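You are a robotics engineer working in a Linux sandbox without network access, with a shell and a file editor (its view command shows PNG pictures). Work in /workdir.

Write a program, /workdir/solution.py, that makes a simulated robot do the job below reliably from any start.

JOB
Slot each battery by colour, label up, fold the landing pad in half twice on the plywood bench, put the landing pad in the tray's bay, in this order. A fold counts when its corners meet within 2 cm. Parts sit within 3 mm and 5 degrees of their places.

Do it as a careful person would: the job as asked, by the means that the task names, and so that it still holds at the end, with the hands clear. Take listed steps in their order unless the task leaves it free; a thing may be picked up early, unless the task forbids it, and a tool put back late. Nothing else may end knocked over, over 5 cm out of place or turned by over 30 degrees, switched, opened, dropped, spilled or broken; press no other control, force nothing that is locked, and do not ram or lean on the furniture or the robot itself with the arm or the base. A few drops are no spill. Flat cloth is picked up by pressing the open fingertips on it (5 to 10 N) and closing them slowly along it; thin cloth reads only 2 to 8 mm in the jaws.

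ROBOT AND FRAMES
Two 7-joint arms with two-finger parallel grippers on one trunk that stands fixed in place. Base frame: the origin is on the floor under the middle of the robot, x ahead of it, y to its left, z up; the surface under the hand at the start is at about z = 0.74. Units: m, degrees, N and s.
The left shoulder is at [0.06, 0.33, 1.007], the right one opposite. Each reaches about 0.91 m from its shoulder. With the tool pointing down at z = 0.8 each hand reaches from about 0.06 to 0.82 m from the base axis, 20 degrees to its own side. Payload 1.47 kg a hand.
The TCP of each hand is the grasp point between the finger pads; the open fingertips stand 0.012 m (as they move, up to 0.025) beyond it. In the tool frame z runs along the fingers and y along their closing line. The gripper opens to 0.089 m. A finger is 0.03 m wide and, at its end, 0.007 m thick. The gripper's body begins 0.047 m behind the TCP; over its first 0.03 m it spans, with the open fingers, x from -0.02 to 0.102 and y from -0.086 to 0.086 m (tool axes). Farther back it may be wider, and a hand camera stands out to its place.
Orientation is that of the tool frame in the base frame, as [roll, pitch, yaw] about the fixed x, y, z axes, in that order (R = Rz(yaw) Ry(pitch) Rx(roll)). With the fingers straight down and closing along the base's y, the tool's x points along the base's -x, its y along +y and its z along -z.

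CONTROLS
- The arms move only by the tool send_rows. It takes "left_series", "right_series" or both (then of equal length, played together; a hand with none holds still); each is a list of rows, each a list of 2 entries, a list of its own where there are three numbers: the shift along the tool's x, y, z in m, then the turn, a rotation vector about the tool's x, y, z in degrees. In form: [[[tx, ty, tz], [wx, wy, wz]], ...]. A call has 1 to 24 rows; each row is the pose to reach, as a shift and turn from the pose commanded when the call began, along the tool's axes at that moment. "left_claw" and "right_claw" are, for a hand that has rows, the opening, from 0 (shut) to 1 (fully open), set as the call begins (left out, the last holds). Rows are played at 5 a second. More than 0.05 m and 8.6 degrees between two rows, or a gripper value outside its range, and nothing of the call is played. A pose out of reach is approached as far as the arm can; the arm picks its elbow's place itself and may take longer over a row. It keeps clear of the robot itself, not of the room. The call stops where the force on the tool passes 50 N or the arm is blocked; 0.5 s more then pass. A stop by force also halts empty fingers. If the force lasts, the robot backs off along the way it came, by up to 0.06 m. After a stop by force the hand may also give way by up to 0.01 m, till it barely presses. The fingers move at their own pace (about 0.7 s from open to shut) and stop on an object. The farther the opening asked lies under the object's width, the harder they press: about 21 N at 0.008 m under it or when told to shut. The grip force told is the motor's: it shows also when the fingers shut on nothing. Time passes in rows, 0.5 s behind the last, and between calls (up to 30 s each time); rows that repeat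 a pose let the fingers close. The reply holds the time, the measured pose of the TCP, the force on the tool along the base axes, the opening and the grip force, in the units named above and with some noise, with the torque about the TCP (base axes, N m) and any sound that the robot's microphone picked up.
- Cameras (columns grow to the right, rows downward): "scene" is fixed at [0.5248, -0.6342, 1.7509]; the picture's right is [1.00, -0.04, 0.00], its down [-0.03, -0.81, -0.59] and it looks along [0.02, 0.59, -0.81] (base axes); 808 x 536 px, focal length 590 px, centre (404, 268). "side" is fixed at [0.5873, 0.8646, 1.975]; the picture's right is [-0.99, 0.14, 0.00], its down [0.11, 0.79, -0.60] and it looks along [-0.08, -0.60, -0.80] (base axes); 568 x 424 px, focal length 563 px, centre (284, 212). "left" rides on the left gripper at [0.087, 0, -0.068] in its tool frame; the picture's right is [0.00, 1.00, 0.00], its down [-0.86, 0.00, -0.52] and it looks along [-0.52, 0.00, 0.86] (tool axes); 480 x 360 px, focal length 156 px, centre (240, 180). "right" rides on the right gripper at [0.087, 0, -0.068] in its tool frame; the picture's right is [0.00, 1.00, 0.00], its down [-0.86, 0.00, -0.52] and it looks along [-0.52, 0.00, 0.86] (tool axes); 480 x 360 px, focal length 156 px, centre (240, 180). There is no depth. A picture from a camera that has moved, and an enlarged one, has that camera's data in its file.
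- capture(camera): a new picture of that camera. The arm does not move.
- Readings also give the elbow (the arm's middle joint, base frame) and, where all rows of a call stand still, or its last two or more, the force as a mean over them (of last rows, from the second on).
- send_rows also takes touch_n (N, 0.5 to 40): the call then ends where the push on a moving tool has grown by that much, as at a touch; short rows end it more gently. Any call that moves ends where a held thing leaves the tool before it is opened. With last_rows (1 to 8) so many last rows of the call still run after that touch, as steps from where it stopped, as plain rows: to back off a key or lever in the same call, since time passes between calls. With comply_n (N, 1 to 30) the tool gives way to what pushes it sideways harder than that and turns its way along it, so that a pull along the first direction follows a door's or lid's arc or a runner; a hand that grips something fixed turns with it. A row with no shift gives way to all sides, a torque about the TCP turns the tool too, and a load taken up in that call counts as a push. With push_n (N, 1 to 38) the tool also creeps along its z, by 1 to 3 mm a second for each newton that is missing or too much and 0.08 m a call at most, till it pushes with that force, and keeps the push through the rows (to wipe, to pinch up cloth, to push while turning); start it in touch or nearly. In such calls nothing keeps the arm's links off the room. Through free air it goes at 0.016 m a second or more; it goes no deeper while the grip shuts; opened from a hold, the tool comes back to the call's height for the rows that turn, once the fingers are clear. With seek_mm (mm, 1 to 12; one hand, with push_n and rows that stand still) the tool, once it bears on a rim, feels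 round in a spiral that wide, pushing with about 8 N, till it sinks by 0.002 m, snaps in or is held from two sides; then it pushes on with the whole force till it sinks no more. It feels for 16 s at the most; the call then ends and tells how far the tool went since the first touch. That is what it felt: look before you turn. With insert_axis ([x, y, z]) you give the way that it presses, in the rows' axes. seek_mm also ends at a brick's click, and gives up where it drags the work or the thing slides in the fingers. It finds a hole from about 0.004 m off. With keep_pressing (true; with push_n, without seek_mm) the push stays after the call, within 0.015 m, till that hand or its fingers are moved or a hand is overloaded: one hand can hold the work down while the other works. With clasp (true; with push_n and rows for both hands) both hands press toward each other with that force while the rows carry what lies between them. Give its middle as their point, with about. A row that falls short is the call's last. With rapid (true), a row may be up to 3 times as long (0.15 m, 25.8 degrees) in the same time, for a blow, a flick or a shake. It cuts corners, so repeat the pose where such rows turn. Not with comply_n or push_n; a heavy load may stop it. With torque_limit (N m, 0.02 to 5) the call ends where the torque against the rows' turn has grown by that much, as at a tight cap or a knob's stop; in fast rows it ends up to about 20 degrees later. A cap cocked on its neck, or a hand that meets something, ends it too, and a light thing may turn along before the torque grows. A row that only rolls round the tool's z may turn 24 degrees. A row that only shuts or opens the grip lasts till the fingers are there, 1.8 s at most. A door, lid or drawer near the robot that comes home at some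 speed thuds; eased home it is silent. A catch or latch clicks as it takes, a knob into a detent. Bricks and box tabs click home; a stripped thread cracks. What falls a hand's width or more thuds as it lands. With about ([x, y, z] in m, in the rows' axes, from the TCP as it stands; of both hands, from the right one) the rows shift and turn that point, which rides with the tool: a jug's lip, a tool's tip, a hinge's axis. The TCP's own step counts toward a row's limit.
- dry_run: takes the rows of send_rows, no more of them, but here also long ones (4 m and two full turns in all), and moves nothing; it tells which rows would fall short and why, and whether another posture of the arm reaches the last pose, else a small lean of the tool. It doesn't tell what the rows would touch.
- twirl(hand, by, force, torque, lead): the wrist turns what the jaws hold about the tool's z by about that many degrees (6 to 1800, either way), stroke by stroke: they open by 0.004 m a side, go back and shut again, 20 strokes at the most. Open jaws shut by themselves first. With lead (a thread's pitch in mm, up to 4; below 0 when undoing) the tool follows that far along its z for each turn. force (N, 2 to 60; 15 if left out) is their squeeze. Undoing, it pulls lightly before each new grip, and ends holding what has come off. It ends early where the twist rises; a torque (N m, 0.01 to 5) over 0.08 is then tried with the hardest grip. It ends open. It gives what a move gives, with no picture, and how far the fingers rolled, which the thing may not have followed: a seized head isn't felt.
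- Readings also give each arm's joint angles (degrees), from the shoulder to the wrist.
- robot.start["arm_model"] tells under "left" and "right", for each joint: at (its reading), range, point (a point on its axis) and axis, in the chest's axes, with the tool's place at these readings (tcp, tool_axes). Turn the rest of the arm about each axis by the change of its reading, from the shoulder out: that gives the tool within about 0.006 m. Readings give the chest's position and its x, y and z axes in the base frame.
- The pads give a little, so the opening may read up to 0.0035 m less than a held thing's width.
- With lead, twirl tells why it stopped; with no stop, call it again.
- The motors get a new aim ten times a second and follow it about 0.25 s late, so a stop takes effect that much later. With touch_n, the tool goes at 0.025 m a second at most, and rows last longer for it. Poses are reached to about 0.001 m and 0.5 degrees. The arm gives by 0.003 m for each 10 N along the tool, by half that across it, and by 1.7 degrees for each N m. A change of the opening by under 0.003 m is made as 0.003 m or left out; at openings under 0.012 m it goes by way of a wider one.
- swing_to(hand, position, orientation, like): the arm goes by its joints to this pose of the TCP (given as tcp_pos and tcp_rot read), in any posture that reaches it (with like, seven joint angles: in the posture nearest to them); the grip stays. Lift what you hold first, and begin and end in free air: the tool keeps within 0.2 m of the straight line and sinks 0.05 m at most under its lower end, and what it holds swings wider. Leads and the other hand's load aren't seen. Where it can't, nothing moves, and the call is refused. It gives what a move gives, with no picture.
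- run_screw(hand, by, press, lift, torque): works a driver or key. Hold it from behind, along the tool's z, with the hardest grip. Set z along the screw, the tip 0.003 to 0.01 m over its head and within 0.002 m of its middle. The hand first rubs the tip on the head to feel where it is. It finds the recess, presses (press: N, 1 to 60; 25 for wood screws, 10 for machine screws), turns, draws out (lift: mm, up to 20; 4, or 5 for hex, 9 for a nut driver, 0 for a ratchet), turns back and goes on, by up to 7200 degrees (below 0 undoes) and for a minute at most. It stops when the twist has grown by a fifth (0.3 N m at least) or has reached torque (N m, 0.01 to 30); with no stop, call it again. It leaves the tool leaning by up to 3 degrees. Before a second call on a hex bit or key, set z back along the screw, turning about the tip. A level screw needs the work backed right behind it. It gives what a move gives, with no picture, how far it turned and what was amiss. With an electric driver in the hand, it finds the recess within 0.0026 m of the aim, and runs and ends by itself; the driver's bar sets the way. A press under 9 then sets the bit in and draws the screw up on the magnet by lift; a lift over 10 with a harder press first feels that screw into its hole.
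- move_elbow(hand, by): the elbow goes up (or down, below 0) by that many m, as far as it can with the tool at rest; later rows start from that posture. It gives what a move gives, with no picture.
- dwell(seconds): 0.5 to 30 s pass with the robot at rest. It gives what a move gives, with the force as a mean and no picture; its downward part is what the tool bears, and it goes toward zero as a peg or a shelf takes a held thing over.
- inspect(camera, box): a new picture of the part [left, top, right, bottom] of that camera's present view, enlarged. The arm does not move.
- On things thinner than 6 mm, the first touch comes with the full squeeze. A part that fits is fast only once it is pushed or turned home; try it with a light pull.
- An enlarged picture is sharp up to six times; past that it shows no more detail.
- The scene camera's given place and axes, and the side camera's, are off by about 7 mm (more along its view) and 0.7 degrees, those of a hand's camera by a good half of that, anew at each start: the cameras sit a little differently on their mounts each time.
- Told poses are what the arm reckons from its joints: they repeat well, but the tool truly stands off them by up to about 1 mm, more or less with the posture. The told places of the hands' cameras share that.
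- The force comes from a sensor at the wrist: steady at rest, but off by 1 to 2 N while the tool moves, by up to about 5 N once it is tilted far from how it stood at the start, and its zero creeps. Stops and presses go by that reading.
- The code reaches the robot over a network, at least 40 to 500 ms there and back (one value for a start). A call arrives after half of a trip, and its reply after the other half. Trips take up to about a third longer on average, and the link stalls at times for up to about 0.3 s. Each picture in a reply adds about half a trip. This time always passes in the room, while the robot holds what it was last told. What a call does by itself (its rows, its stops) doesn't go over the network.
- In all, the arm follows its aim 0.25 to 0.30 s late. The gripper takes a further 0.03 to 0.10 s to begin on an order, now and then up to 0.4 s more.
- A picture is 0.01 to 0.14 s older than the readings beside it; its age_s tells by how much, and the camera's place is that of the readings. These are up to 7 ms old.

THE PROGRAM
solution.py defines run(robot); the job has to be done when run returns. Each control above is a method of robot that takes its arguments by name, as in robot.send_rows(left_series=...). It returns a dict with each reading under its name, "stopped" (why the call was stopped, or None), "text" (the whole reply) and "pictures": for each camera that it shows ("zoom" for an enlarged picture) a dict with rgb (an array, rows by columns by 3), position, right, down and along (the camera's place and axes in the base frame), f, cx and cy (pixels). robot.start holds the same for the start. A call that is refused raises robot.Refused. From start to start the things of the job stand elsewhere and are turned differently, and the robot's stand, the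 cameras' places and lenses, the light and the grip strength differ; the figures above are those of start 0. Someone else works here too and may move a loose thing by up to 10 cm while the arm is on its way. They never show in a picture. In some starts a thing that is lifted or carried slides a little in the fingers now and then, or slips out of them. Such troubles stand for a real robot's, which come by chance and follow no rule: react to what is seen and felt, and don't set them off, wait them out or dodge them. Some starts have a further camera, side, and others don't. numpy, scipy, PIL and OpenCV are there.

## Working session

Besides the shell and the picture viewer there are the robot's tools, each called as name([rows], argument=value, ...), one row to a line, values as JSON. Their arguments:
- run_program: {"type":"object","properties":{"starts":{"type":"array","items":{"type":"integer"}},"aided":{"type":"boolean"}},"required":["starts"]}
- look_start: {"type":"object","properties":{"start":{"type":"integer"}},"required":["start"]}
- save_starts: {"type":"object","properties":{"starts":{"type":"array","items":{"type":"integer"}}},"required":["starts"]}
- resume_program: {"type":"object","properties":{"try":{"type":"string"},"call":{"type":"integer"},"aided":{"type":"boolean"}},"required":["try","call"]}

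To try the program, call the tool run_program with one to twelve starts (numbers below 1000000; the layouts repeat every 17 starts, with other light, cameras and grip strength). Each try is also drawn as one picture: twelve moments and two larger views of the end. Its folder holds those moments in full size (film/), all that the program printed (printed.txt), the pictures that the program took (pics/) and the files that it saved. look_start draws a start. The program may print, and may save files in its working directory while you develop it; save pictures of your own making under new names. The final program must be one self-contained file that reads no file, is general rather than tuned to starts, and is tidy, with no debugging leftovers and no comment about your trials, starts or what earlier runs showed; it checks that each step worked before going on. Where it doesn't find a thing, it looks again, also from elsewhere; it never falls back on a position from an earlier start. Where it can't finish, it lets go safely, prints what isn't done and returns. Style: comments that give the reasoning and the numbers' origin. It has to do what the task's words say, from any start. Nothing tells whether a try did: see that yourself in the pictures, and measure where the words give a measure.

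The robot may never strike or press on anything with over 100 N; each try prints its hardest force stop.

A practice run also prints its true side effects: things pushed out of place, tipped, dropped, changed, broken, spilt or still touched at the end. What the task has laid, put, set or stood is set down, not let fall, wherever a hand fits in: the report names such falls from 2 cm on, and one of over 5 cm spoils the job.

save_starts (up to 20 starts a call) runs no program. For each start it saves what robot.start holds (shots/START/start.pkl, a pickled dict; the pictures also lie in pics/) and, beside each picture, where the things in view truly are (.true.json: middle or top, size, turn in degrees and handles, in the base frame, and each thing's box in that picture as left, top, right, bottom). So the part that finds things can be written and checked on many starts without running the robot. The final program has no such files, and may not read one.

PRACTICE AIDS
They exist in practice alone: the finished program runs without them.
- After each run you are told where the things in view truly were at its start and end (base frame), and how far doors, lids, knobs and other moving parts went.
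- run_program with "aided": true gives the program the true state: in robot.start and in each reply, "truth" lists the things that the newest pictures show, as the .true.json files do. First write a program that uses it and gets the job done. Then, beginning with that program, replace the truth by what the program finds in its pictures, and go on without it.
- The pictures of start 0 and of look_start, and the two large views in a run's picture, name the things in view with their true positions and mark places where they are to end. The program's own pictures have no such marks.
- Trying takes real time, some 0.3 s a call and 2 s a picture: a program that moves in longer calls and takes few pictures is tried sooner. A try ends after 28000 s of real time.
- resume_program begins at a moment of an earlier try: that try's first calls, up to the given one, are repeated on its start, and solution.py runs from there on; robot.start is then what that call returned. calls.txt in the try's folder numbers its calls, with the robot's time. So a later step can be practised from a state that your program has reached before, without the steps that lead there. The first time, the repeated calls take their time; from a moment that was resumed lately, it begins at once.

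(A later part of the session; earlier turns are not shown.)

```bash
cd /workdir && cat src/b_vision.py src/c_arms.py
```

```text
# ---------------------------------------------------------------- pictures

def axes_of(pose):
    """Rows x, y, z of a flat thing whose pose is (x, y, z, yaw, pitch)."""
    return Rotation.from_euler("ZY", pose[3:5], degrees=True).as_matrix().T


def point_on(pose, x, y=0.0, z=0.0):
    return pose[:3] + np.array([x, y, z]) @ axes_of(pose)


def wrapped(angle, period=360.0):
    return (angle + period / 2) % period - period / 2


class View:
    """A picture with its camera, corrected by the mount's error (shift, rotation vector)."""

    def __init__(self, picture, mount, gains):
        self.rgb = picture["rgb"].astype(np.float32) * np.float32(gains)
        self.f = picture["f"]
        self.centre = np.array([picture["cx"], picture["cy"]]) - 0.5
        self.told_place = np.array(picture["position"])
        self.told_axes = np.array([picture[name] for name in ("right", "down", "along")])
        self.remount(mount)

    def remount(self, mount):
        self.mount = mount
        self.place = self.told_place + mount[:3] @ self.told_axes
        self.axes = Rotation.from_rotvec(-mount[3:], degrees=True).as_matrix() @ self.told_axes
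        return self

    def project(self, points):
        d = (points - self.place) @ self.axes.T
        return self.centre + self.f * d[..., :2] / np.maximum(d[..., 2:], 1e-3)

    def on_plane(self, pixels, origin, normal):
        rays = (pixels - self.centre) / self.f @ self.axes[:2] + self.axes[2]
        return self.place + rays * ((origin - self.place) @ normal / (rays @ normal))[..., None]

    def sample(self, points):
        """Colours at a 2-D array of points; NaN outside the picture."""
        uv = self.project(points).astype(np.float32)
        return cv2.remap(self.rgb, uv[..., 0], uv[..., 1], cv2.INTER_LINEAR,
                         borderValue=(np.nan,) * 3)

    def plan(self, pose, xs, ys, cell):
        """The colours and the points of a grid laid in the plane of a pose."""
        x, y = (np.arange(lo + cell / 2, hi, cell) for lo, hi in (xs, ys))
        axes = axes_of(pose)
        points = pose[:3] + x[:, None, None] * axes[0] + y[None, :, None] * axes[1]
        return self.sample(points), points

    def colour(self, pose, xs, ys):
        rgb = self.plan(pose, xs, ys, 0.001)[0].reshape(-1, 3)
        rgb = rgb[np.isfinite(rgb[:, 0])]
        return np.median(rgb, axis=0) if len(rgb) else np.ones(3)


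def chroma(rgb):
    """Colour apart from brightness: (0, 0) for grey."""
    r, g, b = np.moveaxis(np.log(np.maximum(rgb, 4.0)), -1, 0)
    return np.stack([r - g, b - g], axis=-1)


def paint(rgb):
    """High on white, pink, green and blue, even in shadow; low on black and on yellow print."""
    r, g, b = np.moveaxis(rgb, -1, 0)
    return b + 2 * np.abs(r - 1.2 * g + 0.2 * b) + np.maximum(b - g, 0)


def wood_gains(view):
    """Channel gains that give the bench, the commonest bright thing in view, plywood's colour."""
    rgb = view.plan(np.array([0, 0, BENCH, 0, 0]), (0.3, 0.95), (-0.7, 0.5), 0.005)[0]
    rgb = rgb[np.isfinite(rgb[..., 0])]
    rgb = rgb[rgb[:, 1] > 0.75 * np.percentile(rgb[:, 1], 75)]
    return np.array([190.0, 155.0, 110.0]) / np.median(rgb, axis=0)


def slopes(image, faint):
    """Gradients scaled to unit length, so that glare and shadow don't matter, unless faint."""
    image = cv2.GaussianBlur(image, (0, 0), 0.6)
    g = np.nan_to_num(np.dstack(np.gradient(image)))
    return (g / np.sqrt((g ** 2).sum(axis=2, keepdims=True) + faint ** 2)).astype(np.float32)


class Mark:
    """A flat pattern of known size: rectangles on a plain ground, each (x0, x1, y0, y1, shade).

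    All of them make the template by which it is found; the sides of the first few, which are
    sharp, then give its pose to a fraction of a millimetre.
    """

    def __init__(self, ground, rectangles, sharp):
        self.ground, self.rectangles = ground, rectangles
        self.darker = ground[4] > rectangles[0][4]
        points, normals = [], []
        for x0, x1, y0, y1, _ in rectangles[:sharp]:
            for t in np.linspace(0.15, 0.85, 4):
                x, y = x0 + t * (x1 - x0), y0 + t * (y1 - y0)
                points += [(x0, y, 0), (x1, y, 0), (x, y0, 0), (x, y1, 0)]
                normals += [(-1, 0, 0), (1, 0, 0), (0, -1, 0), (0, 1, 0)]
        self.points, self.normals = np.array(points), np.array(normals, float)

    def template(self, cell):
        x0, x1, y0, y1, shade = self.ground
        x, y = (np.arange(lo + cell / 2, hi, cell) for lo, hi in ((x0, x1), (y0, y1)))
        image = np.full((len(x), len(y)), shade, np.float32)
        for a, b, c, d, tone in self.rectangles:
            cover = np.outer(*(np.clip(np.minimum(t - lo, hi - t) / cell + 0.5, 0, 1)
                               for t, lo, hi in ((x, a, b), (y, c, d))))
            image += cover * (tone - image)
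        g = np.dstack(np.gradient(image))
        return (g / np.linalg.norm(g, axis=2).sum()).astype(np.float32)

    def search(self, view, middle, radius, heights, yaws, cell=0.001, least=0.58):
        """Level poses, best first, at which the picture's slopes agree with the template's."""
        template, (x0, x1, y0, y1, _) = self.template(cell), self.ground
        found = []
        for z, yaw in product(heights, yaws):
            pose = np.r_[middle[:2], z, yaw, 0.0]
            rgb, points = view.plan(pose, (x0 - radius, x1 + radius),
                                    (y0 - radius, y1 + radius), cell)
            # The strongest channel is high for every paint, blue too, and low for black.
            score = cv2.matchTemplate(slopes(rgb.max(axis=2), 4.0), template, cv2.TM_CCORR)
            peaks = (score > least) & (score == cv2.dilate(score, np.ones((9, 9))))
            corner = np.array([x0 + cell / 2, y0 + cell / 2, 0]) @ axes_of(pose)
            found += [(score[i, j], np.r_[points[i, j] - corner, yaw, 0.0])
                      for i, j in np.argwhere(peaks)]
        return [pose for _, pose in sorted(found, key=lambda hit: -hit[0])]

    def edges(self, view, pose, reach, cone=90):
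        """Pixels of the steepest step within reach of each edge point, and which are real.

        Only points within cone degrees of straight below the camera count.
        """
        axes = axes_of(pose)
        points, normals = pose[:3] + self.points @ axes, self.normals @ axes
        across = np.linspace(-1.3, 1.3, 53) * reach
        lines = points[:, None] + across[None, :, None] * normals[:, None]
        along = np.cross(normals, axes[2])[:, None]
        profile = paint(np.mean([view.sample(lines + t * along)
                                 for t in np.linspace(-0.002, 0.002, 7)], axis=0))
        rays = view.place - points
        steep = rays[:, 2] > np.cos(np.radians(cone)) * np.linalg.norm(rays, axis=1)
        inside = np.isfinite(profile).all(axis=1) & steep
        profile = np.nan_to_num(profile) * (1 if self.darker else -1)
        slope = gaussian_filter1d(profile, 2.0, axis=1, order=1)
        row, best = np.arange(len(points)), slope[:, 6:-6].argmax(axis=1) + 6
        a, b, c = (slope[row, best + k] for k in (-1, 0, 1))
        between = np.clip(0.5 * (a - c) / np.minimum(a - 2 * b + c, -1e-6), -1, 1)
        shift = across[best] + between * (across[1] - across[0])
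        step = profile[row, best + 6] - profile[row, best - 6]
        return view.project(points + shift[:, None] * normals), inside & (step > 8)

    def solve(self, sightings, pose, free):
        """Least squares over the free ones of the pose's 5 and the mount's 6 numbers.

        Returns the pose, the mount, and how many edge points fit to 0.5 mm.
        """
        unit = np.r_[[0.004] * 3, 4.0, 4.0, [0.004] * 3, [0.4] * 3]
        first = np.r_[pose, sightings[0][0].mount]

        def state(step):
            x = first.copy()
            x[free] += step * unit[free]
            return x

        def misfit(step):
            x = state(step)
            axes, errors = axes_of(x), []
            for view, pixels, real in sightings:
                seen = (view.remount(x[5:]).on_plane(pixels, x[:3], axes[2]) - x[:3]) @ axes.T
                errors.append(((seen - self.points) * self.normals).sum(axis=1)[real])
            # The mount's error is about one unit in each number, which serves as its prior.
            return np.r_[np.concatenate(errors) / 0.00025, x[5:] / unit[5:], 0.1 * step]

        step = np.zeros(len(free))
        for loss in ("soft_l1", "cauchy"):
            step = least_squares(misfit, step, loss=loss).x
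        x = state(step)
        return x[:5], x[5:], int((np.abs(misfit(step)[:-6 - len(free)]) < 2).sum())

    def fit(self, view, pose, free=(0, 1, 3), reaches=(0.0025, 0.002, 0.0015), cone=90):
        """The refined pose, the number of edge points that bear it out, and those points."""
        for reach in reaches:
            sighting = (view, *self.edges(view, pose, reach, cone))
            pose, _, support = self.solve([sighting], pose, list(free))
        return pose, support, sighting


# Four bright strips on black foam; a black label with a line of yellow print on a bright pack.
STRIPS = Mark((-0.013, 0.06, -0.148, 0.148, 0.0),
              [(-0.0081, 0.0081, y - 0.0291, y + 0.0291, 1.0) for y in SLOT_Y], sharp=4)
YELLOW_PRINT = (-0.0166, 0.0166, -0.009, -0.0023)
LABEL = Mark((-0.035, 0.024, -0.0165, 0.0165, 1.0),
             [(-0.01923, 0.01923, -0.01382, 0.01382, 0.0), YELLOW_PRINT + (0.8,),
              (-0.0166, 0.0035, 0.004, 0.008, 0.4)], sharp=1)

Pack = namedtuple("Pack", "label slot")


def middle_of(label):
    """The middle of a pack's top, from its label's pose."""
    return point_on(label, -LABEL_OFFSET)


def slot_for(rgb, strip_chromas):
    """The strip that has this colour. Glare pales a colour but keeps its hue."""
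    c = chroma(rgb)
    errors = [np.linalg.norm(c - s * np.clip(c @ s / (s @ s + 1e-9), 0.3, 1.6))
              for s in strip_chromas]
    return int(np.argmin(errors))


def packs_in(view, middle, radius, strip_chromas, floors=(BENCH,)):
    """The packs that lie label up on one of the floors, within radius of a point."""
    packs = []
    for label in LABEL.search(view, middle, radius, np.add(floors, PACK[2]), range(0, 360, 8)):
        if any(np.linalg.norm(label[:2] - pack.label[:2]) < 0.03 for pack in packs):
            continue
        ink, black = (view.plan(label, YELLOW_PRINT[:2], ys, 0.001)[0].mean(axis=(0, 1))
                      for ys in (YELLOW_PRINT[2:], (0.0, 0.012)))
        body = view.colour(label, (-0.032, -0.022), (-0.012, 0.012))
        ink_yellow, black_yellow = (rgb[:2].min() - rgb[2] for rgb in (ink, black))
        if ink_yellow > black_yellow + 20 and black_yellow < 15 and black.max() < 0.8 * body.max():
            packs.append(Pack(label, slot_for(body, strip_chromas)))
    return packs


# ---------------------------------------------------------------- arms

def hand_pose(xy, z, yaw, tilt=(0.0, 0.0)):
    """A hand's pose: TCP, yaw from tool-down, and a tilt (rotation vector about base x, y).

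    Yaw is not wrapped. It runs from 0 to 330 for the left wrist and from 0 to -330 for the
    right one, so that a straight line between two poses never meets the wrist's stop.
    """
    return np.r_[xy[:2], z, yaw, tilt]


def attitude(pose):
    return (Rotation.from_rotvec([pose[4], pose[5], 0], degrees=True)
            * Rotation.from_euler("z", pose[3], degrees=True) * TOOL_DOWN)


def pose_from(position, rotation, near_yaw):
    z = rotation.apply([0, 0, 1])
    tilt = np.array([z[1], -z[0], 0]) * np.arccos(np.clip(-z[2], -1, 1)) / (np.hypot(*z[:2]) + 1e-9)
    yaw = (Rotation.from_rotvec(-tilt) * rotation * TOOL_DOWN.inv()).as_rotvec(degrees=True)[2]
    return np.r_[position, near_yaw + wrapped(yaw - near_yaw), np.degrees(tilt[:2])]


def at_height(pose, z):
    return np.r_[pose[:2], z, pose[3:]]


def camera_at(place, yaw):
    """The upright hand pose that puts the hand's camera at a place."""
    tcp = place - attitude(hand_pose((0, 0), 0, yaw)).apply(CAMERA_ON_TOOL)
    return hand_pose(tcp, tcp[2], yaw)


def leaning(degrees, heading):
    """The tilt that points the fingers toward a heading and takes the wrist the other way."""
    return degrees * np.array([np.sin(np.radians(heading)), -np.cos(np.radians(heading))])


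def overreach(hand, pose):
    """By how much the wrist would be too far from the shoulder; below 0 where it isn't."""
    wrist = pose[:3] - attitude(pose).apply([0, 0, WRIST])
    return np.linalg.norm(wrist - np.r_[SHOULDER[hand], 1.007]) - REACH


def within_reach(hand, pose):
    """The pose, drawn toward the shoulder as far as need be."""
    pose = pose.copy()
    while overreach(hand, pose) > 0:
        pose[:2] += 0.01 * (SHOULDER[hand] - pose[:2])
    return pose


class Arms:
    """The robot's controls in terms of poses in the base frame, and its cameras as views."""

    def __init__(self, robot):
        self.robot, self.reply = robot, robot.start
        self.mounts = {camera: np.zeros(6) for camera in ("left", "right", "scene")}
        self.gains = {}
        self.aims = {hand: self.pose(hand) for hand in SIDE}

    def pose(self, hand):
        joints = self.reply[hand + "_joint angles"]
        rotation = Rotation.from_euler("xyz", self.reply[hand + "_tcp_rot"], degrees=True)
        # With the elbow up, joints 1, 3 and 7 are about upright and add up to the yaw.
        rough_yaw = SIDE[hand] * (180 + joints[6] - joints[0] - joints[2])
        return pose_from(np.array(self.reply[hand + "_tcp_pos"]), rotation, rough_yaw)

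    def width(self, hand):
        return self.reply[hand + "_grip_width"]

    def swing(self, hand, pose):
        """Go through free air into the elbow-up posture, in which the joints have most room."""
        x, y = pose[:2] - SHOULDER[hand]
        inward = -SIDE[hand] * np.degrees(np.arctan2(y, x))
        like = [inward, 0, 0, 110, 0, 70, SIDE[hand] * pose[3] - 180 + inward]
        self.reply = self.robot.swing_to(
            hand=hand, position=pose[:3].tolist(), like=[float(q) for q in like],
            orientation=attitude(pose).as_euler("xyz", degrees=True).tolist())
        self.aims[hand] = self.pose(hand)

    def play(self, poses, openings=None, **options):
        """One call: a row for each pose of each hand. Returns why it stopped early, or None."""
        for hand, series in poses.items():
            now = self.aims[hand]
            back = attitude(now).inv()
            options[hand + "_series"] = [
                [back.apply(pose[:3] - now[:3]).tolist(),
                 (back * attitude(pose)).as_rotvec(degrees=True).tolist()] for pose in series]
        for hand, opening in (openings or {}).items():
            options[hand + "_claw"] = float(np.clip(opening / FULL_OPENING, 0, 1))
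        self.reply = self.robot.send_rows(**options)
        stopped = self.reply["stopped"]
        for hand, series in poses.items():
            # Rows count from the commanded pose, round which the measured one jitters by a
            # millimetre. So keep the last row as the aim, unless the hand didn't get there.
            error = self.pose(hand) - series[-1]
            astray = np.linalg.norm(error[:3]) > 0.006 or np.linalg.norm(error[3:]) > 3
            self.aims[hand] = series[-1] + error * (1.0 if stopped or astray else 0.15)
        return stopped

    def go(self, paths, step=0.04, openings=None, **options):
        """Follow each hand's waypoints, in step with one another, by step (m) a row at most."""
        stops = np.array([[self.aims[hand], *path] for hand, path in paths.items()])
        rows = []
        for k in range(stops.shape[1] - 1):
            leg = stops[:, k + 1] - stops[:, k]
            count = 1 + int(max(np.linalg.norm(leg[:, :3], axis=1).max() / step,
                                np.linalg.norm(leg[:, 3:], axis=1).max() / 7.0))
            rows += [stops[:, k] + leg * (i + 1) / count for i in range(count)]
        for first in range(0, len(rows), 24):
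            series = np.array(rows[first:first + 24]).swapaxes(0, 1)
            stopped = self.play(dict(zip(paths, series)), openings, **options)
            if stopped:
                return stopped
        return None

    def move(self, hand, *path, opening=None, **options):
        openings = None if opening is None else {hand: opening}
        return self.go({hand: path}, openings=openings, **options)

    def set_opening(self, hand, opening):
        self.play({hand: [self.aims[hand]]}, {hand: opening})

    def travel(self, hand, pose, height, **options):
        """Up to a clear height, across, and down to the pose."""
        now = self.aims[hand]
        path = [at_height(now, height)] if now[2] < height - 0.005 else []
        if pose[2] < height - 0.005:
            path.append(at_height(pose, height))
        return self.move(hand, *path, pose, **options)

    def park(self, hand):
        """To the near side of the bench, clear of the other hand and of the work."""
        self.travel(hand, hand_pose((0.36, 0.45 * SIDE[hand]), 1.0, 90 * SIDE[hand]), 0.88)

    def look(self, camera, around=None, radius=0.0):
        """A new view: the whole picture, or enlarged on a level square around a point."""
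        picture = self.robot.capture(camera=camera)["pictures"][camera]
        if camera not in self.gains:
            self.gains[camera] = wood_gains(View(picture, self.mounts[camera], np.ones(3)))
        view = View(picture, self.mounts[camera], self.gains[camera])
        if around is None:
            return view
        square = np.array([[-1, -1, 0], [-1, 1, 0], [1, -1, 0], [1, 1, 0]]) * np.r_[radius * np.ones(2), 0]
        pixels, size = view.project(around[:3] + square), np.array(view.rgb.shape[1::-1])
        half = size / 2 * np.clip((np.ptp(pixels, axis=0) / size).max(), 1 / 6, 1)
        middle = np.clip((pixels.min(axis=0) + pixels.max(axis=0)) / 2, half, size - half)
        box = [int(v) for v in np.r_[middle - half, middle + half]]
        picture = self.robot.inspect(camera=camera, box=box)["pictures"]["zoom"]
        return View(picture, self.mounts[camera], self.gains[camera])


def calibrate(arms, hand, mark, pose, stations, span):
    """Find the error of a hand camera's mount, by seeing one mark from several sides.

    As told, the camera is several millimetres off, and a pocket leaves only one to spare.
    Returns the mark's pose, or None if the views don't agree: the mark may have been moved.
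    """
    views, sightings = [], []
    for station in stations:
        arms.move(hand, within_reach(hand, station))
        views.append(arms.look(hand, pose, span))
        hits = mark.search(views[-1], pose, 0.025, pose[2] + np.linspace(-0.014, 0.014, 5),
                           pose[3] + np.array([-4, 0, 4]), least=0.5)
        if not hits:
            return None
        sightings.append(mark.fit(views[-1], hits[0], (0, 1, 2, 3), (0.003, 0.002, 0.0015))[2])
    free = [0, 1, 3, 5, 6, 7, 8, 9, 10]
    pose, mount, _ = mark.solve(sightings, pose, free)
    sightings = [(view.remount(mount), *mark.edges(view, pose, 0.002)) for view in views]
    pose, mount, support = mark.solve(sightings, pose, free)
    if support < 0.6 * len(views) * len(mark.points):
        return None
    arms.mounts[hand] = mount
    return pose
```

```bash
cd /workdir && cat src/d_packs.py; cat dev/wrap.py dev/trace.py; cat dev/var.py; sed -n 30,50p runs/027_start23/calls.txt
```

```text
# ---------------------------------------------------------------- the packs

Tray = namedtuple("Tray", "pose chromas")
Grip = namedtuple("Grip", "hand pose width")

HOVER = BENCH + 0.11    # the fingertips clear a slotted pack by 4 cm; the camera sees 33 deg aslant
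GRIP_BELOW_TOP = 0.016  # a slotted pack stands 19 mm out of the foam
CARRY_FLOOR = TRAY_RIM + 0.007   # a carried pack's underside: low, so that a slip does no harm
LANE_X = -0.075         # in the tray's frame: bare bench between the tray and the robot
# Places of the right camera, 0.3 m over the packs, that between them see all the bench aslant.
SURVEY = [(0.42, -0.03), (0.42, 0.17), (0.42, -0.3), (0.6, 0.05), (0.58, 0.22), (0.62, -0.25),
          (0.3, 0.0)]


def find_tray(arms):
    """Find the colour strips, and calibrate the right camera on them."""
    for xy in ((0.56, -0.25), (0.52, -0.45), (0.52, -0.05)):
        arms.swing("right", hand_pose(xy, 1.02, -180))
        hits = STRIPS.search(arms.look("right"), np.array(xy), 0.35, [FOAM], range(-42, 43, 3),
                             cell=0.002)
        if not hits:
            continue
        stations = [camera_at(point_on(hits[0], *offset), yaw) for offset, yaw in (
            ((0, -0.06, 0.27), -270), ((0.02, 0, 0.19), -180), ((0.03, 0.15, 0.15), -90),
            ((0, 0.06, 0.27), -90))]
        pose = calibrate(arms, "right", STRIPS, hits[0], stations, (0.04, 0.16))
        if pose is not None:
            view = arms.look("right")
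            return Tray(pose, [chroma(view.colour(pose, (-0.005, 0.005), (y - 0.02, y + 0.02)))
                               for y in SLOT_Y])
    raise Unfinished("I can't find the tray")


def survey(arms, tray, wanted, near=None):
    """Look from place after place till the wanted packs are seen: {slot: label pose}."""
    spots = SURVEY if near is None else [near[:2] + (-0.08, 0.12), near[:2] + (0.05, 0.15)] + SURVEY
    found = {}
    for x, y in spots:
        station = within_reach("right", camera_at(np.array([x, y, BENCH + 0.33]), -90))
        arms.travel("right", station, HOVER, opening=FULL_OPENING)
        view = arms.look("right")
        for pack in packs_in(view, view.place[:2] + (0.1, -0.08), 0.25, tray.chromas):
            found.setdefault(pack.slot, pack.label)
        if set(wanted) <= set(found):
            break
    return {slot: found[slot] for slot in wanted if slot in found}


def calibrate_left(arms, labels):
    """Calibrate the left camera on the label that is nearest to it. True if that worked."""
    label = min(labels.values(), key=lambda pose: np.linalg.norm(pose[:2] - SHOULDER["left"]))
    stations = [camera_at(label[:3] + (-0.1, -0.04, 0.2), 90)]
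    stations += [hand_pose(label, HOVER, yaw) for yaw in (90, 180, 270)]
    arms.park("right")
    done = calibrate(arms, "left", LABEL, label, stations, 0.05) is not None
    arms.park("left")
    return done


def outside(points, pose, xs, ys):
    """How far the nearest of some points lies outside a rectangle in the frame of a pose."""
    x, y, _ = ((points - pose[:3]) @ axes_of(np.r_[pose[:4], 0]).T).T
    return np.maximum(np.maximum(xs[0] - x, x - xs[1]), np.maximum(ys[0] - y, y - ys[1])).min()


def finger_room(grip, tray, others):
    """The gap between the open fingers (30 by 7 mm) and the tray or the other packs."""
    half = grip.width / 2 + 0.007
    corners = [(x, y, TIP) for x in (-0.015, 0, 0.015) for y in (-half - 0.007, -half, half, half + 0.007)]
    points = grip.pose[:3] + attitude(grip.pose).apply(corners)
    gaps = [outside(points, np.r_[middle_of(label), label[3:]], (-0.031, 0.031), (-0.017, 0.017))
            for label in others]
    if grip.pose[2] - TIP < FOAM:
        gaps.append(outside(points, tray.pose, TRAY_X, TRAY_Y))
    return min(gaps, default=1.0)


def grips_on(label):
    """All grips on a pack. The first is the one for slotting: right hand, upright, across it.

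    The others only serve to bring it nearer: by its ends, with the left hand, or leaning round
    the jaws' closing line, which keeps the pads flat on the pack and adds up to 0.14 m of reach.
    """
    top = middle_of(label)
    for lean, hand, turn in product((0, 20, 35), ("right", "left"), (0, 180, 90, 270)):
        yaw = 90 * SIDE[hand] + wrapped(label[3] - 90, 180) + SIDE[hand] * turn
        yaw = SIDE[hand] * (SIDE[hand] * yaw % 360)
        if abs(yaw) < 300:
            pose = hand_pose(top, 0, yaw, leaning(lean, yaw + 180))
            pose[:3] = top - (0, 0, GRIP_BELOW_TOP) - attitude(pose).apply([0, 0, TIP])
            yield Grip(hand, pose, PACK[0] if turn % 180 else PACK[1])


def choose_grip(label, tray, others):
    """The first grip within reach that has room for the fingers, and its place in that order."""
    grips = [(rank, grip) for rank, grip in enumerate(grips_on(label))
             if overreach(grip.hand, grip.pose) < 0]
    if not grips:
        raise Unfinished("a pack lies out of reach")
    return max(grips, key=lambda item: (min(finger_room(item[1], tray, others), 0.001), -item[0]))


def look_closely(arms, tray, slot, label):
    """The label's exact pose, seen from the right hand hovering over it; None if it is gone."""
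    yaw = -90 + wrapped(label[3] - 90, 180)
    station = hand_pose(middle_of(label), HOVER + label[2] - BENCH - PACK[2], yaw)
    if overreach("right", station) > 0:
        station = within_reach("right", hand_pose(station, station[2] + 0.03, -90))
    arms.travel("right", station, HOVER, opening=0.048)
    view = arms.look("right", label, 0.06)
    for pack in packs_in(view, label, 0.04, tray.chromas, (BENCH, POCKET_FLOOR, FOAM)):
        if pack.slot == slot:
            pose, support, _ = LABEL.fit(view, pack.label, (0, 1, 2, 3, 4))
            if abs(pose[2] - BENCH - PACK[2]) < 0.003:
                pose, support, _ = LABEL.fit(view, np.r_[pose[:2], BENCH + PACK[2], pose[3], 0])
            return pose if support >= 10 else None
    return None


def take(arms, grip):
    """Lower the open fingers round a pack and shut them. True if they hold its width."""
    hand, above = grip.hand, at_height(grip.pose, grip.pose[2] + 0.03)
    arms.travel(hand, above, max(HOVER, above[2]), opening=grip.width + 0.014)
    if not arms.move(hand, grip.pose, grip.pose, touch_n=4):
        arms.set_opening(hand, 0)
        if abs(arms.width(hand) - grip.width) < 0.004:
            return True
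    let_go(arms, hand, grip.width)
    return False


def let_go(arms, hand, width):
    arms.set_opening(hand, width + 0.011)
    arms.move(hand, at_height(arms.aims[hand], max(HOVER, arms.aims[hand][2] + 0.03)))


def set_down(arms, grip):
    """Lower the held pack till the bench takes it, and let go."""
    if arms.width(grip.hand) > 0.02:
        arms.move(grip.hand, at_height(arms.aims[grip.hand], BENCH + 0.035), step=0.005, touch_n=3)
    let_go(arms, grip.hand, grip.width)


def bring_nearer(arms, tray, grip, label):
    """Move a pack that is awkward to take onto the lane. Returns where it should be now."""
    spot = point_on(tray.pose, LANE_X - 0.02, TRAY_Y[1])
    if grip.hand == "left":
        spot[1] = max(spot[1], -0.15)
        arms.park("right")
    if take(arms, grip):
        high = at_height(grip.pose, grip.pose[2] + POCKET_FLOOR + PACK[2] + 0.008 - (label[2] - PACK[2]))
        there = high + np.r_[spot[:2] - middle_of(label)[:2], np.zeros(4)]
        arms.move(grip.hand, high, np.r_[there[0], high[1:]], there, step=0.03)
        label = label + np.r_[arms.pose(grip.hand)[:2] - grip.pose[:2], np.zeros(3)]
        label[2] = BENCH + PACK[2]
        set_down(arms, grip)
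    if grip.hand == "left":
        arms.park("left")
    return label


def seated(tray_pose, slot, floor=POCKET_FLOOR):
    """The label's pose when the pack is on this floor at its pocket, readable from the robot."""
    pocket = point_on(tray_pose, POCKET_X, SLOT_Y[slot] - LABEL_OFFSET)
    return np.r_[pocket[:2], floor + PACK[2], tray_pose[3] - 90, 0]


class Held:
    """A pack in the right hand. The jaws square and centre it; the hover told the rest."""

    def __init__(self, arms, label):
        self.arms, pose = arms, arms.pose("right")
        self.turn = round((label[3] - pose[3]) / 180) * 180
        self.offset = attitude(pose).inv().apply(label[:3] - pose[:3]) * (1, 0, 1)

    def label(self):
        pose = self.arms.pose("right")
        return np.r_[pose[:3] + attitude(pose).apply(self.offset), pose[3] + self.turn, 0]

    def hand_for(self, label):
        pose = hand_pose(label, label[2], (label[3] - self.turn) % 360 - 360)
        pose[:3] -= attitude(pose).apply(self.offset)
        return pose

    def look(self):
        """A view of the pack and what is below it; None if it has slid or is gone."""
        if self.arms.width("right") < 0.02:
            return None
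        expected = self.label()
        view = self.arms.look("right", expected, 0.06)
        seen, support, _ = LABEL.fit(view, expected, (0, 1), (0.003, 0.002, 0.0015))
        along, across, _ = attitude(self.arms.pose("right")).inv().apply(seen[:3] - expected[:3])
        if support < 8 or abs(along) > 0.0015 or abs(across) > 0.002:
            return None
        # Sideways it can't have moved: that is the camera's own error, which the strips share.
        self.offset[1] += across
        return view


def carry_and_insert(arms, tray, slot, held):
    """Carry the held pack along the lane and lower it into its pocket. True if it went in."""
    over = held.hand_for(seated(tray.pose, slot, CARRY_FLOOR))
    lane = hand_pose(point_on(tray.pose, LANE_X, SLOT_Y[slot]), over[2], over[3])
    start = at_height(arms.aims["right"], max(over[2], arms.aims["right"][2] + 0.02))
    corner = hand_pose((lane[0], start[1]), start[2], lane[3])
    if arms.move("right", start, corner, lane, step=0.03) or held.look() is None:
        return False
    top = held.hand_for(seated(tray.pose, slot, FOAM + 0.005))
    stopped = arms.move("right", over, top, step=0.03)
    for _ in range(3):
        view = None if stopped else held.look()
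        if view is None:
            break
        # Strips seen more aslant than 42 degrees are partly behind the fingers.
        pose, support, _ = STRIPS.fit(view, tray.pose, (0, 1), cone=42)
        if support < 5:
            break
        top = held.hand_for(seated(pose, slot, FOAM + 0.005))
        bottom = held.hand_for(seated(pose, slot))
        arms.move("right", top, top)
        arms.move("right", at_height(bottom, bottom[2] - 0.003), step=0.003, touch_n=3)
        if arms.pose("right")[2] < bottom[2] + 0.004:
            let_go(arms, "right", PACK[1])
            return True
        stopped = arms.move("right", top)
    if arms.width("right") > 0.02:
        high = over[2] + 0.015
        arms.move("right", at_height(arms.aims["right"], high), at_height(lane, high), step=0.03)
    return False


def is_slotted(tray, slot, label):
    """Within 2.5 mm and 4 degrees of its place, a little inside what the job allows."""
    goal = seated(tray.pose, slot)
    return (label is not None and abs(wrapped(label[3] - goal[3], 180)) < 4 and abs(label[4]) < 4
            and np.abs(middle_of(label) - middle_of(goal)).max() < 0.0025)


def refind_tray(arms, tray):
    """The tray as it stands now: it is light, and a touch can shift it."""
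    arms.travel("right", camera_at(point_on(tray.pose, -0.02, 0.1, 0.22), -90), HOVER)
    view = arms.look("right", tray.pose, (0.1, 0.2))
    hits = STRIPS.search(view, tray.pose, 0.12, [FOAM], tray.pose[3] + np.arange(-30, 31, 2),
                         cell=0.0015)
    return tray._replace(pose=STRIPS.fit(view, hits[0])[0]) if hits else find_tray(arms)


def slot_one(arms, tray, slot, labels):
    """One try at one pack. Updates labels with where it was last seen; True once it is in."""
    label = look_closely(arms, tray, slot, labels[slot])
    if label is None:
        labels.update(survey(arms, tray, [slot], labels[slot]))
        return False
    labels[slot] = label
    if is_slotted(tray, slot, label):
        return True
    rank, grip = choose_grip(label, tray, [labels[k] for k in labels if k != slot])
    if rank > 0 or abs(label[4]) > 2:
        labels[slot] = bring_nearer(arms, tray, grip, label)
    elif take(arms, grip):
        held = Held(arms, label)
        if carry_and_insert(arms, tray, slot, held):
            labels[slot] = seated(tray.pose, slot)
            return is_slotted(tray, slot, look_closely(arms, tray, slot, labels[slot]))
        labels[slot] = np.r_[held.label()[:2], BENCH + PACK[2], held.label()[3:]]
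        set_down(arms, grip)
    return False


def slot_packs(arms, tray):
    """Slot all four packs, the nearest first so that none is carried over another."""
    slots = range(len(SLOT_Y))
    for _ in range(3):
        labels = survey(arms, tray, slots)
        if labels and calibrate_left(arms, labels):
            break
    else:
        raise Unfinished("I can't make out the packs")
    todo = list(slots)
    for _ in range(30):
        if not todo:
            return tray
        labels.update(survey(arms, tray, [k for k in todo if k not in labels]) if set(todo) - set(labels) else {})
        seen = [k for k in todo if k in labels]
        if not seen:
            break
        slot = min(seen, key=lambda k: labels[k][0])
        if slot_one(arms, tray, slot, labels):
            todo.remove(slot)
        else:
            tray = refind_tray(arms, tray)
    raise Unfinished(f"{len(todo)} of the packs aren't in their slots")




# ======================= dev wrapper (not part of the final program)
import pickle as _pk, traceback as _tb, builtins as _bi
np.set_printoptions(precision=4, suppress=True, linewidth=220)
_LOG = open('log.txt', 'w')
def log(*a):
    _bi.print(*a, file=_LOG); _LOG.flush()
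class _Proxy:
    def __init__(s, robot):
        s._r = robot; s.start = dict(robot.start); s.Refused = robot.Refused; s.n = 0; s.pics = {}; s.truth = robot.start.get('truth')
    def __getattr__(s, name):
        def call(**kw):
            import sys
            f = sys._getframe(1); chain = []
            while f and f.f_code.co_name != 'run' and len(chain) < 8:
                chain.append(f.f_code.co_name); f = f.f_back
            r = getattr(s._r, name)(**kw); s.n += 1
            if 'truth' in r: s.truth = r['truth']
            where = '<'.join(c for c in chain if c not in ('play', 'go', 'move', 'travel', 'w', 'slot_one', 'slot_packs'))
            if r.get('pictures'):
                for k, p in r['pictures'].items(): s.pics[s.n] = dict(pic=p, cam=kw.get('camera'), truth=r.get('truth'), where=where)
                log(f'#{s.n} {name} {kw} [{where}]')
            elif 'time_s' in r:
                hs = [h for h in ('left', 'right') if h+'_series' in kw or kw.get('hand') == h]
                opt = {k: (round(v, 2) if isinstance(v, float) else v) for k, v in kw.items() if not k.endswith('series') and k not in ('like', 'position', 'orientation', 'hand')}
                log(f"#{s.n} {r['time_s']} {name if name != 'send_rows' else ''} [{where}] {opt}", *[f"{h[0]}: {r[h+'_tcp_pos']} {r[h+'_tcp_rot']} F{r[h+'_ft_force']} w{r[h+'_grip_width']}/{r[h+'_finger_force']}" for h in hs], ('STOP ' + str(r['stopped'])[11:75]) if r['stopped'] else '', r.get('sound', '') or '')
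                if 'sound' in r['text']: log('      SOUND', [t for t in r['text'].split(chr(10)) if 'sound' in t])
            return r
        return call
def true(name):
    for t in PROXY.truth or []:
        if t['name'].startswith(name): return t
_run = run
def run(robot):
    global PROXY
    PROXY = _Proxy(robot)
    try:
        (DEV if 'DEV' in globals() else _run)(PROXY)
    except BaseException:
        log(_tb.format_exc()); _bi.print(_tb.format_exc()[-150:])
    finally:
        _pk.dump(PROXY.pics, open('pics.pkl', 'wb'))
def _short(v):
    if isinstance(v, View): return 'View'
    if isinstance(v, np.ndarray): return str(v) if v.size < 30 else f'arr{v.shape}'
    if isinstance(v, (Arms,)): return ''
    if isinstance(v, dict): return '{'+', '.join(f'{k}: {_short(x)}' for k, x in v.items())+'}'
    if type(v).__name__ == 'Tray': return 'Tray'+_short(v.pose)
    if isinstance(v, (list, tuple)): return '('+', '.join(_short(x) for x in v[:8])+')'
    if isinstance(v, float): return f'{v:.4f}'
    return str(v)[:80]
def _trace(name, owner=None):
    g = globals()
    if owner is None and name not in g: return
    f = getattr(owner, name) if owner else g[name]
    def w(*a, **k):
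        r = f(*a, **k); log('  >>', name, _short(r)); return r
    w.__name__ = name
    setattr(owner, name, w) if owner else g.__setitem__(name, w)
for _n in TRACE if 'TRACE' in globals() else ('find_tray survey calibrate look_closely choose_grip take bring_nearer carry_and_insert is_slotted refind_tray'.split()): _trace(_n)
if 'TRACE' not in globals():
    _fit = Mark.fit
    def _fit2(self, view, pose, *a, **k):
        r = _fit(self, view, pose, *a, **k); log('     fit', 'L' if self is LABEL else 'S', (r[0]-pose)*[1e3,1e3,1e3,1,1], r[1]); return r
    Mark.fit = _fit2
V = dict(n=1, seq=[(0,3,4),(0.014,3,2),(0,3,4)])
30 50.4 s capture
31 54.0 s send_rows
32 54.3 s capture
33 54.6 s inspect
34 55.9 s send_rows
35 57.0 s send_rows
36 58.3 s send_rows
37 59.7 s send_rows
38 61.2 s send_rows
39 62.6 s send_rows
40 64.0 s send_rows
41 65.3 s send_rows
42 67.1 s send_rows
43 67.3 s capture
44 68.7 s send_rows
45 70.1 s send_rows
46 70.3 s capture
47 71.8 s send_rows
48 72.0 s capture
49 72.3 s inspect
50 73.4 s send_rows
```

resume_program(try="027_start23", call=41, aided=true)

```text
start 23: the program ran to its end; ended at 77 s after 6 calls; force stops 0; side effects: landing pad is still touched; picture: runs/028_start23/film.png
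truly, at the start (base frame, m): green flight pack middle [0.635, -0.203, 0.756], turned -100.0 degrees; pink flight pack middle [0.571, -0.061, 0.756], turned -113.0 degrees; white flight pack middle [0.563, -0.204, 0.756], turned -72.0 degrees; blue flight pack middle [0.666, -0.069, 0.756], turned -88.0 degrees; landing pad middle [0.719, 0.181, 0.741], its own corners [[0.604, 0.38, 0.741], [0.525, 0.063, 0.741], [0.847, -0.012, 0.741], [0.782, 0.19, 0.741]], 89% lying open; plywood bench top [0.625, -0.325, 0.74], turned -90.0 degrees; tray's bay top [0.714, -0.45, 0.744], turned -90.0 degrees; grey field tray middle [0.67, -0.45, 0.758], turned -90.0 degrees
truly, at the end (base frame, m): green flight pack middle [0.635, -0.203, 0.756], turned -100.0 degrees; pink flight pack middle [0.571, -0.061, 0.756], turned -113.0 degrees; white flight pack middle [0.563, -0.204, 0.756], turned -72.0 degrees; blue flight pack middle [0.666, -0.069, 0.756], turned -88.0 degrees; landing pad middle [0.422, 0.139, 0.757], its own corners [[0.361, 0.277, 0.818], [0.336, -0.012, 0.741], [0.341, -0.015, 0.741], [0.373, 0.28, 0.812]], 42% lying open; plywood bench top [0.625, -0.325, 0.74], turned -90.0 degrees; tray's bay top [0.714, -0.45, 0.744], turned -90.0 degrees; grey field tray middle [0.67, -0.45, 0.758], turned -90.0 degrees
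```

```bash
cd /workdir && ls runs | tail -3; cat runs/028*/log.txt | cut -c1-260; sed -n '/^#3[3-9] /p;/^#4[0-3] /p' runs/027_start23/log.txt | cut -c1-220
```

```text
027_start31
027_start33
028_start23
#1 capture {'camera': 'scene'} [resumed<DEV]
#2 67.2  [DEV] {'push_n': 3, 'left_claw': 0.0} l: [0.4179, 0.2624, 0.7669] [-180.0, -0.2, -1.8] F[0.9, 0.6, 2.8] w0.0088/26.5  
   width 0 0.0088 26.5
#3 73.1  [DEV] {'push_n': 3, 'left_claw': 0.16} l: [0.4177, 0.2621, 0.7668] [179.9, 0.2, -1.8] F[0.4, -0.1, 3.3] w0.0139/0.1  
   width 0.014 0.0139 0.1
#4 74.7  [DEV] {'push_n': 3, 'left_claw': 0.0} l: [0.4179, 0.2624, 0.7664] [179.8, 0.2, -1.9] F[-0.8, -0.1, 4.4] w0.0031/3.9  
   width 0 0.0031 3.9
#5 76.4  [DEV] {} l: [0.4175, 0.2423, 0.8346] [179.9, -0.1, -1.9] F[0.1, -0.1, -0.1] w0.0031/3.6  
   width 0.0031
#6 capture {'camera': 'left'} [padlog<DEV]
@@ lifted [[362, 278, 818], [336, -12, 741], [341, -15, 741], [373, 279, 812]] open 0.42 top 0.831 c [0.422, 0.139, 0.757] d03,d12 13 6 max 304
#33 inspect {'camera': 'left', 'box': [150, 99, 323, 229]} [look<trial<DEV]
#34 55.9  [trial<DEV] {} l: [0.4191, 0.2944, 0.7895] [179.9, 0.1, -1.7] F[0.0, 0.4, -0.1] w0.0626/0.0  
#35 57.0  [pinch<trial<DEV] {'left_claw': 0.7} l: [0.4197, 0.2934, 0.7649] [179.9, 0.1, -1.7] F[0.1, -0.1, 0.2] w0.0626/0.1  
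#36 58.3  [pinch<trial<DEV] {'push_n': 7, 'left_claw': 0.7} l: [0.4203, 0.2927, 0.761] [179.5, 0.0, -1.8] F[-1.9, -0.9, 8.1] w0.0632/2.5  
#37 59.7  [pinch<trial<DEV] {'push_n': 7, 'left_claw': 0.56} l: [0.4216, 0.2893, 0.7628] [-179.8, -0.1, -1.7] F[-0.3, 2.1, 10.6] w0.052/3.3  
#38 61.2  [pinch<trial<DEV] {'push_n': 7, 'left_claw': 0.43} l: [0.422, 0.2845, 0.7643] [-179.3, -0.3, -1.6] F[0.5, 5.2, 10.9] w0.0394/2.9  
#39 62.6  [pinch<trial<DEV] {'push_n': 7, 'left_claw': 0.29} l: [0.4208, 0.2781, 0.765] [-179.4, -0.2, -1.7] F[-0.2, 5.1, 12.2] w0.0269/2.4  
#40 64.0  [pinch<trial<DEV] {'push_n': 7, 'left_claw': 0.16} l: [0.4203, 0.2698, 0.7662] [-180.0, -0.2, -1.5] F[-1.7, 2.8, 12.7] w0.0143/2.9  
#41 65.3  [pinch<trial<DEV] {'push_n': 7, 'left_claw': 0.0} l: [0.419, 0.2625, 0.7669] [180.0, -0.2, -1.8] F[-0.4, 1.7, 8.7] w0.0092/26.3  
#42 67.1  [trial<DEV] {} l: [0.4167, 0.2426, 0.8328] [179.9, 0.0, -1.8] F[0.1, 0.0, 0.2] w0.002/8.1  
#43 capture {'camera': 'left'} [trial<DEV]
```

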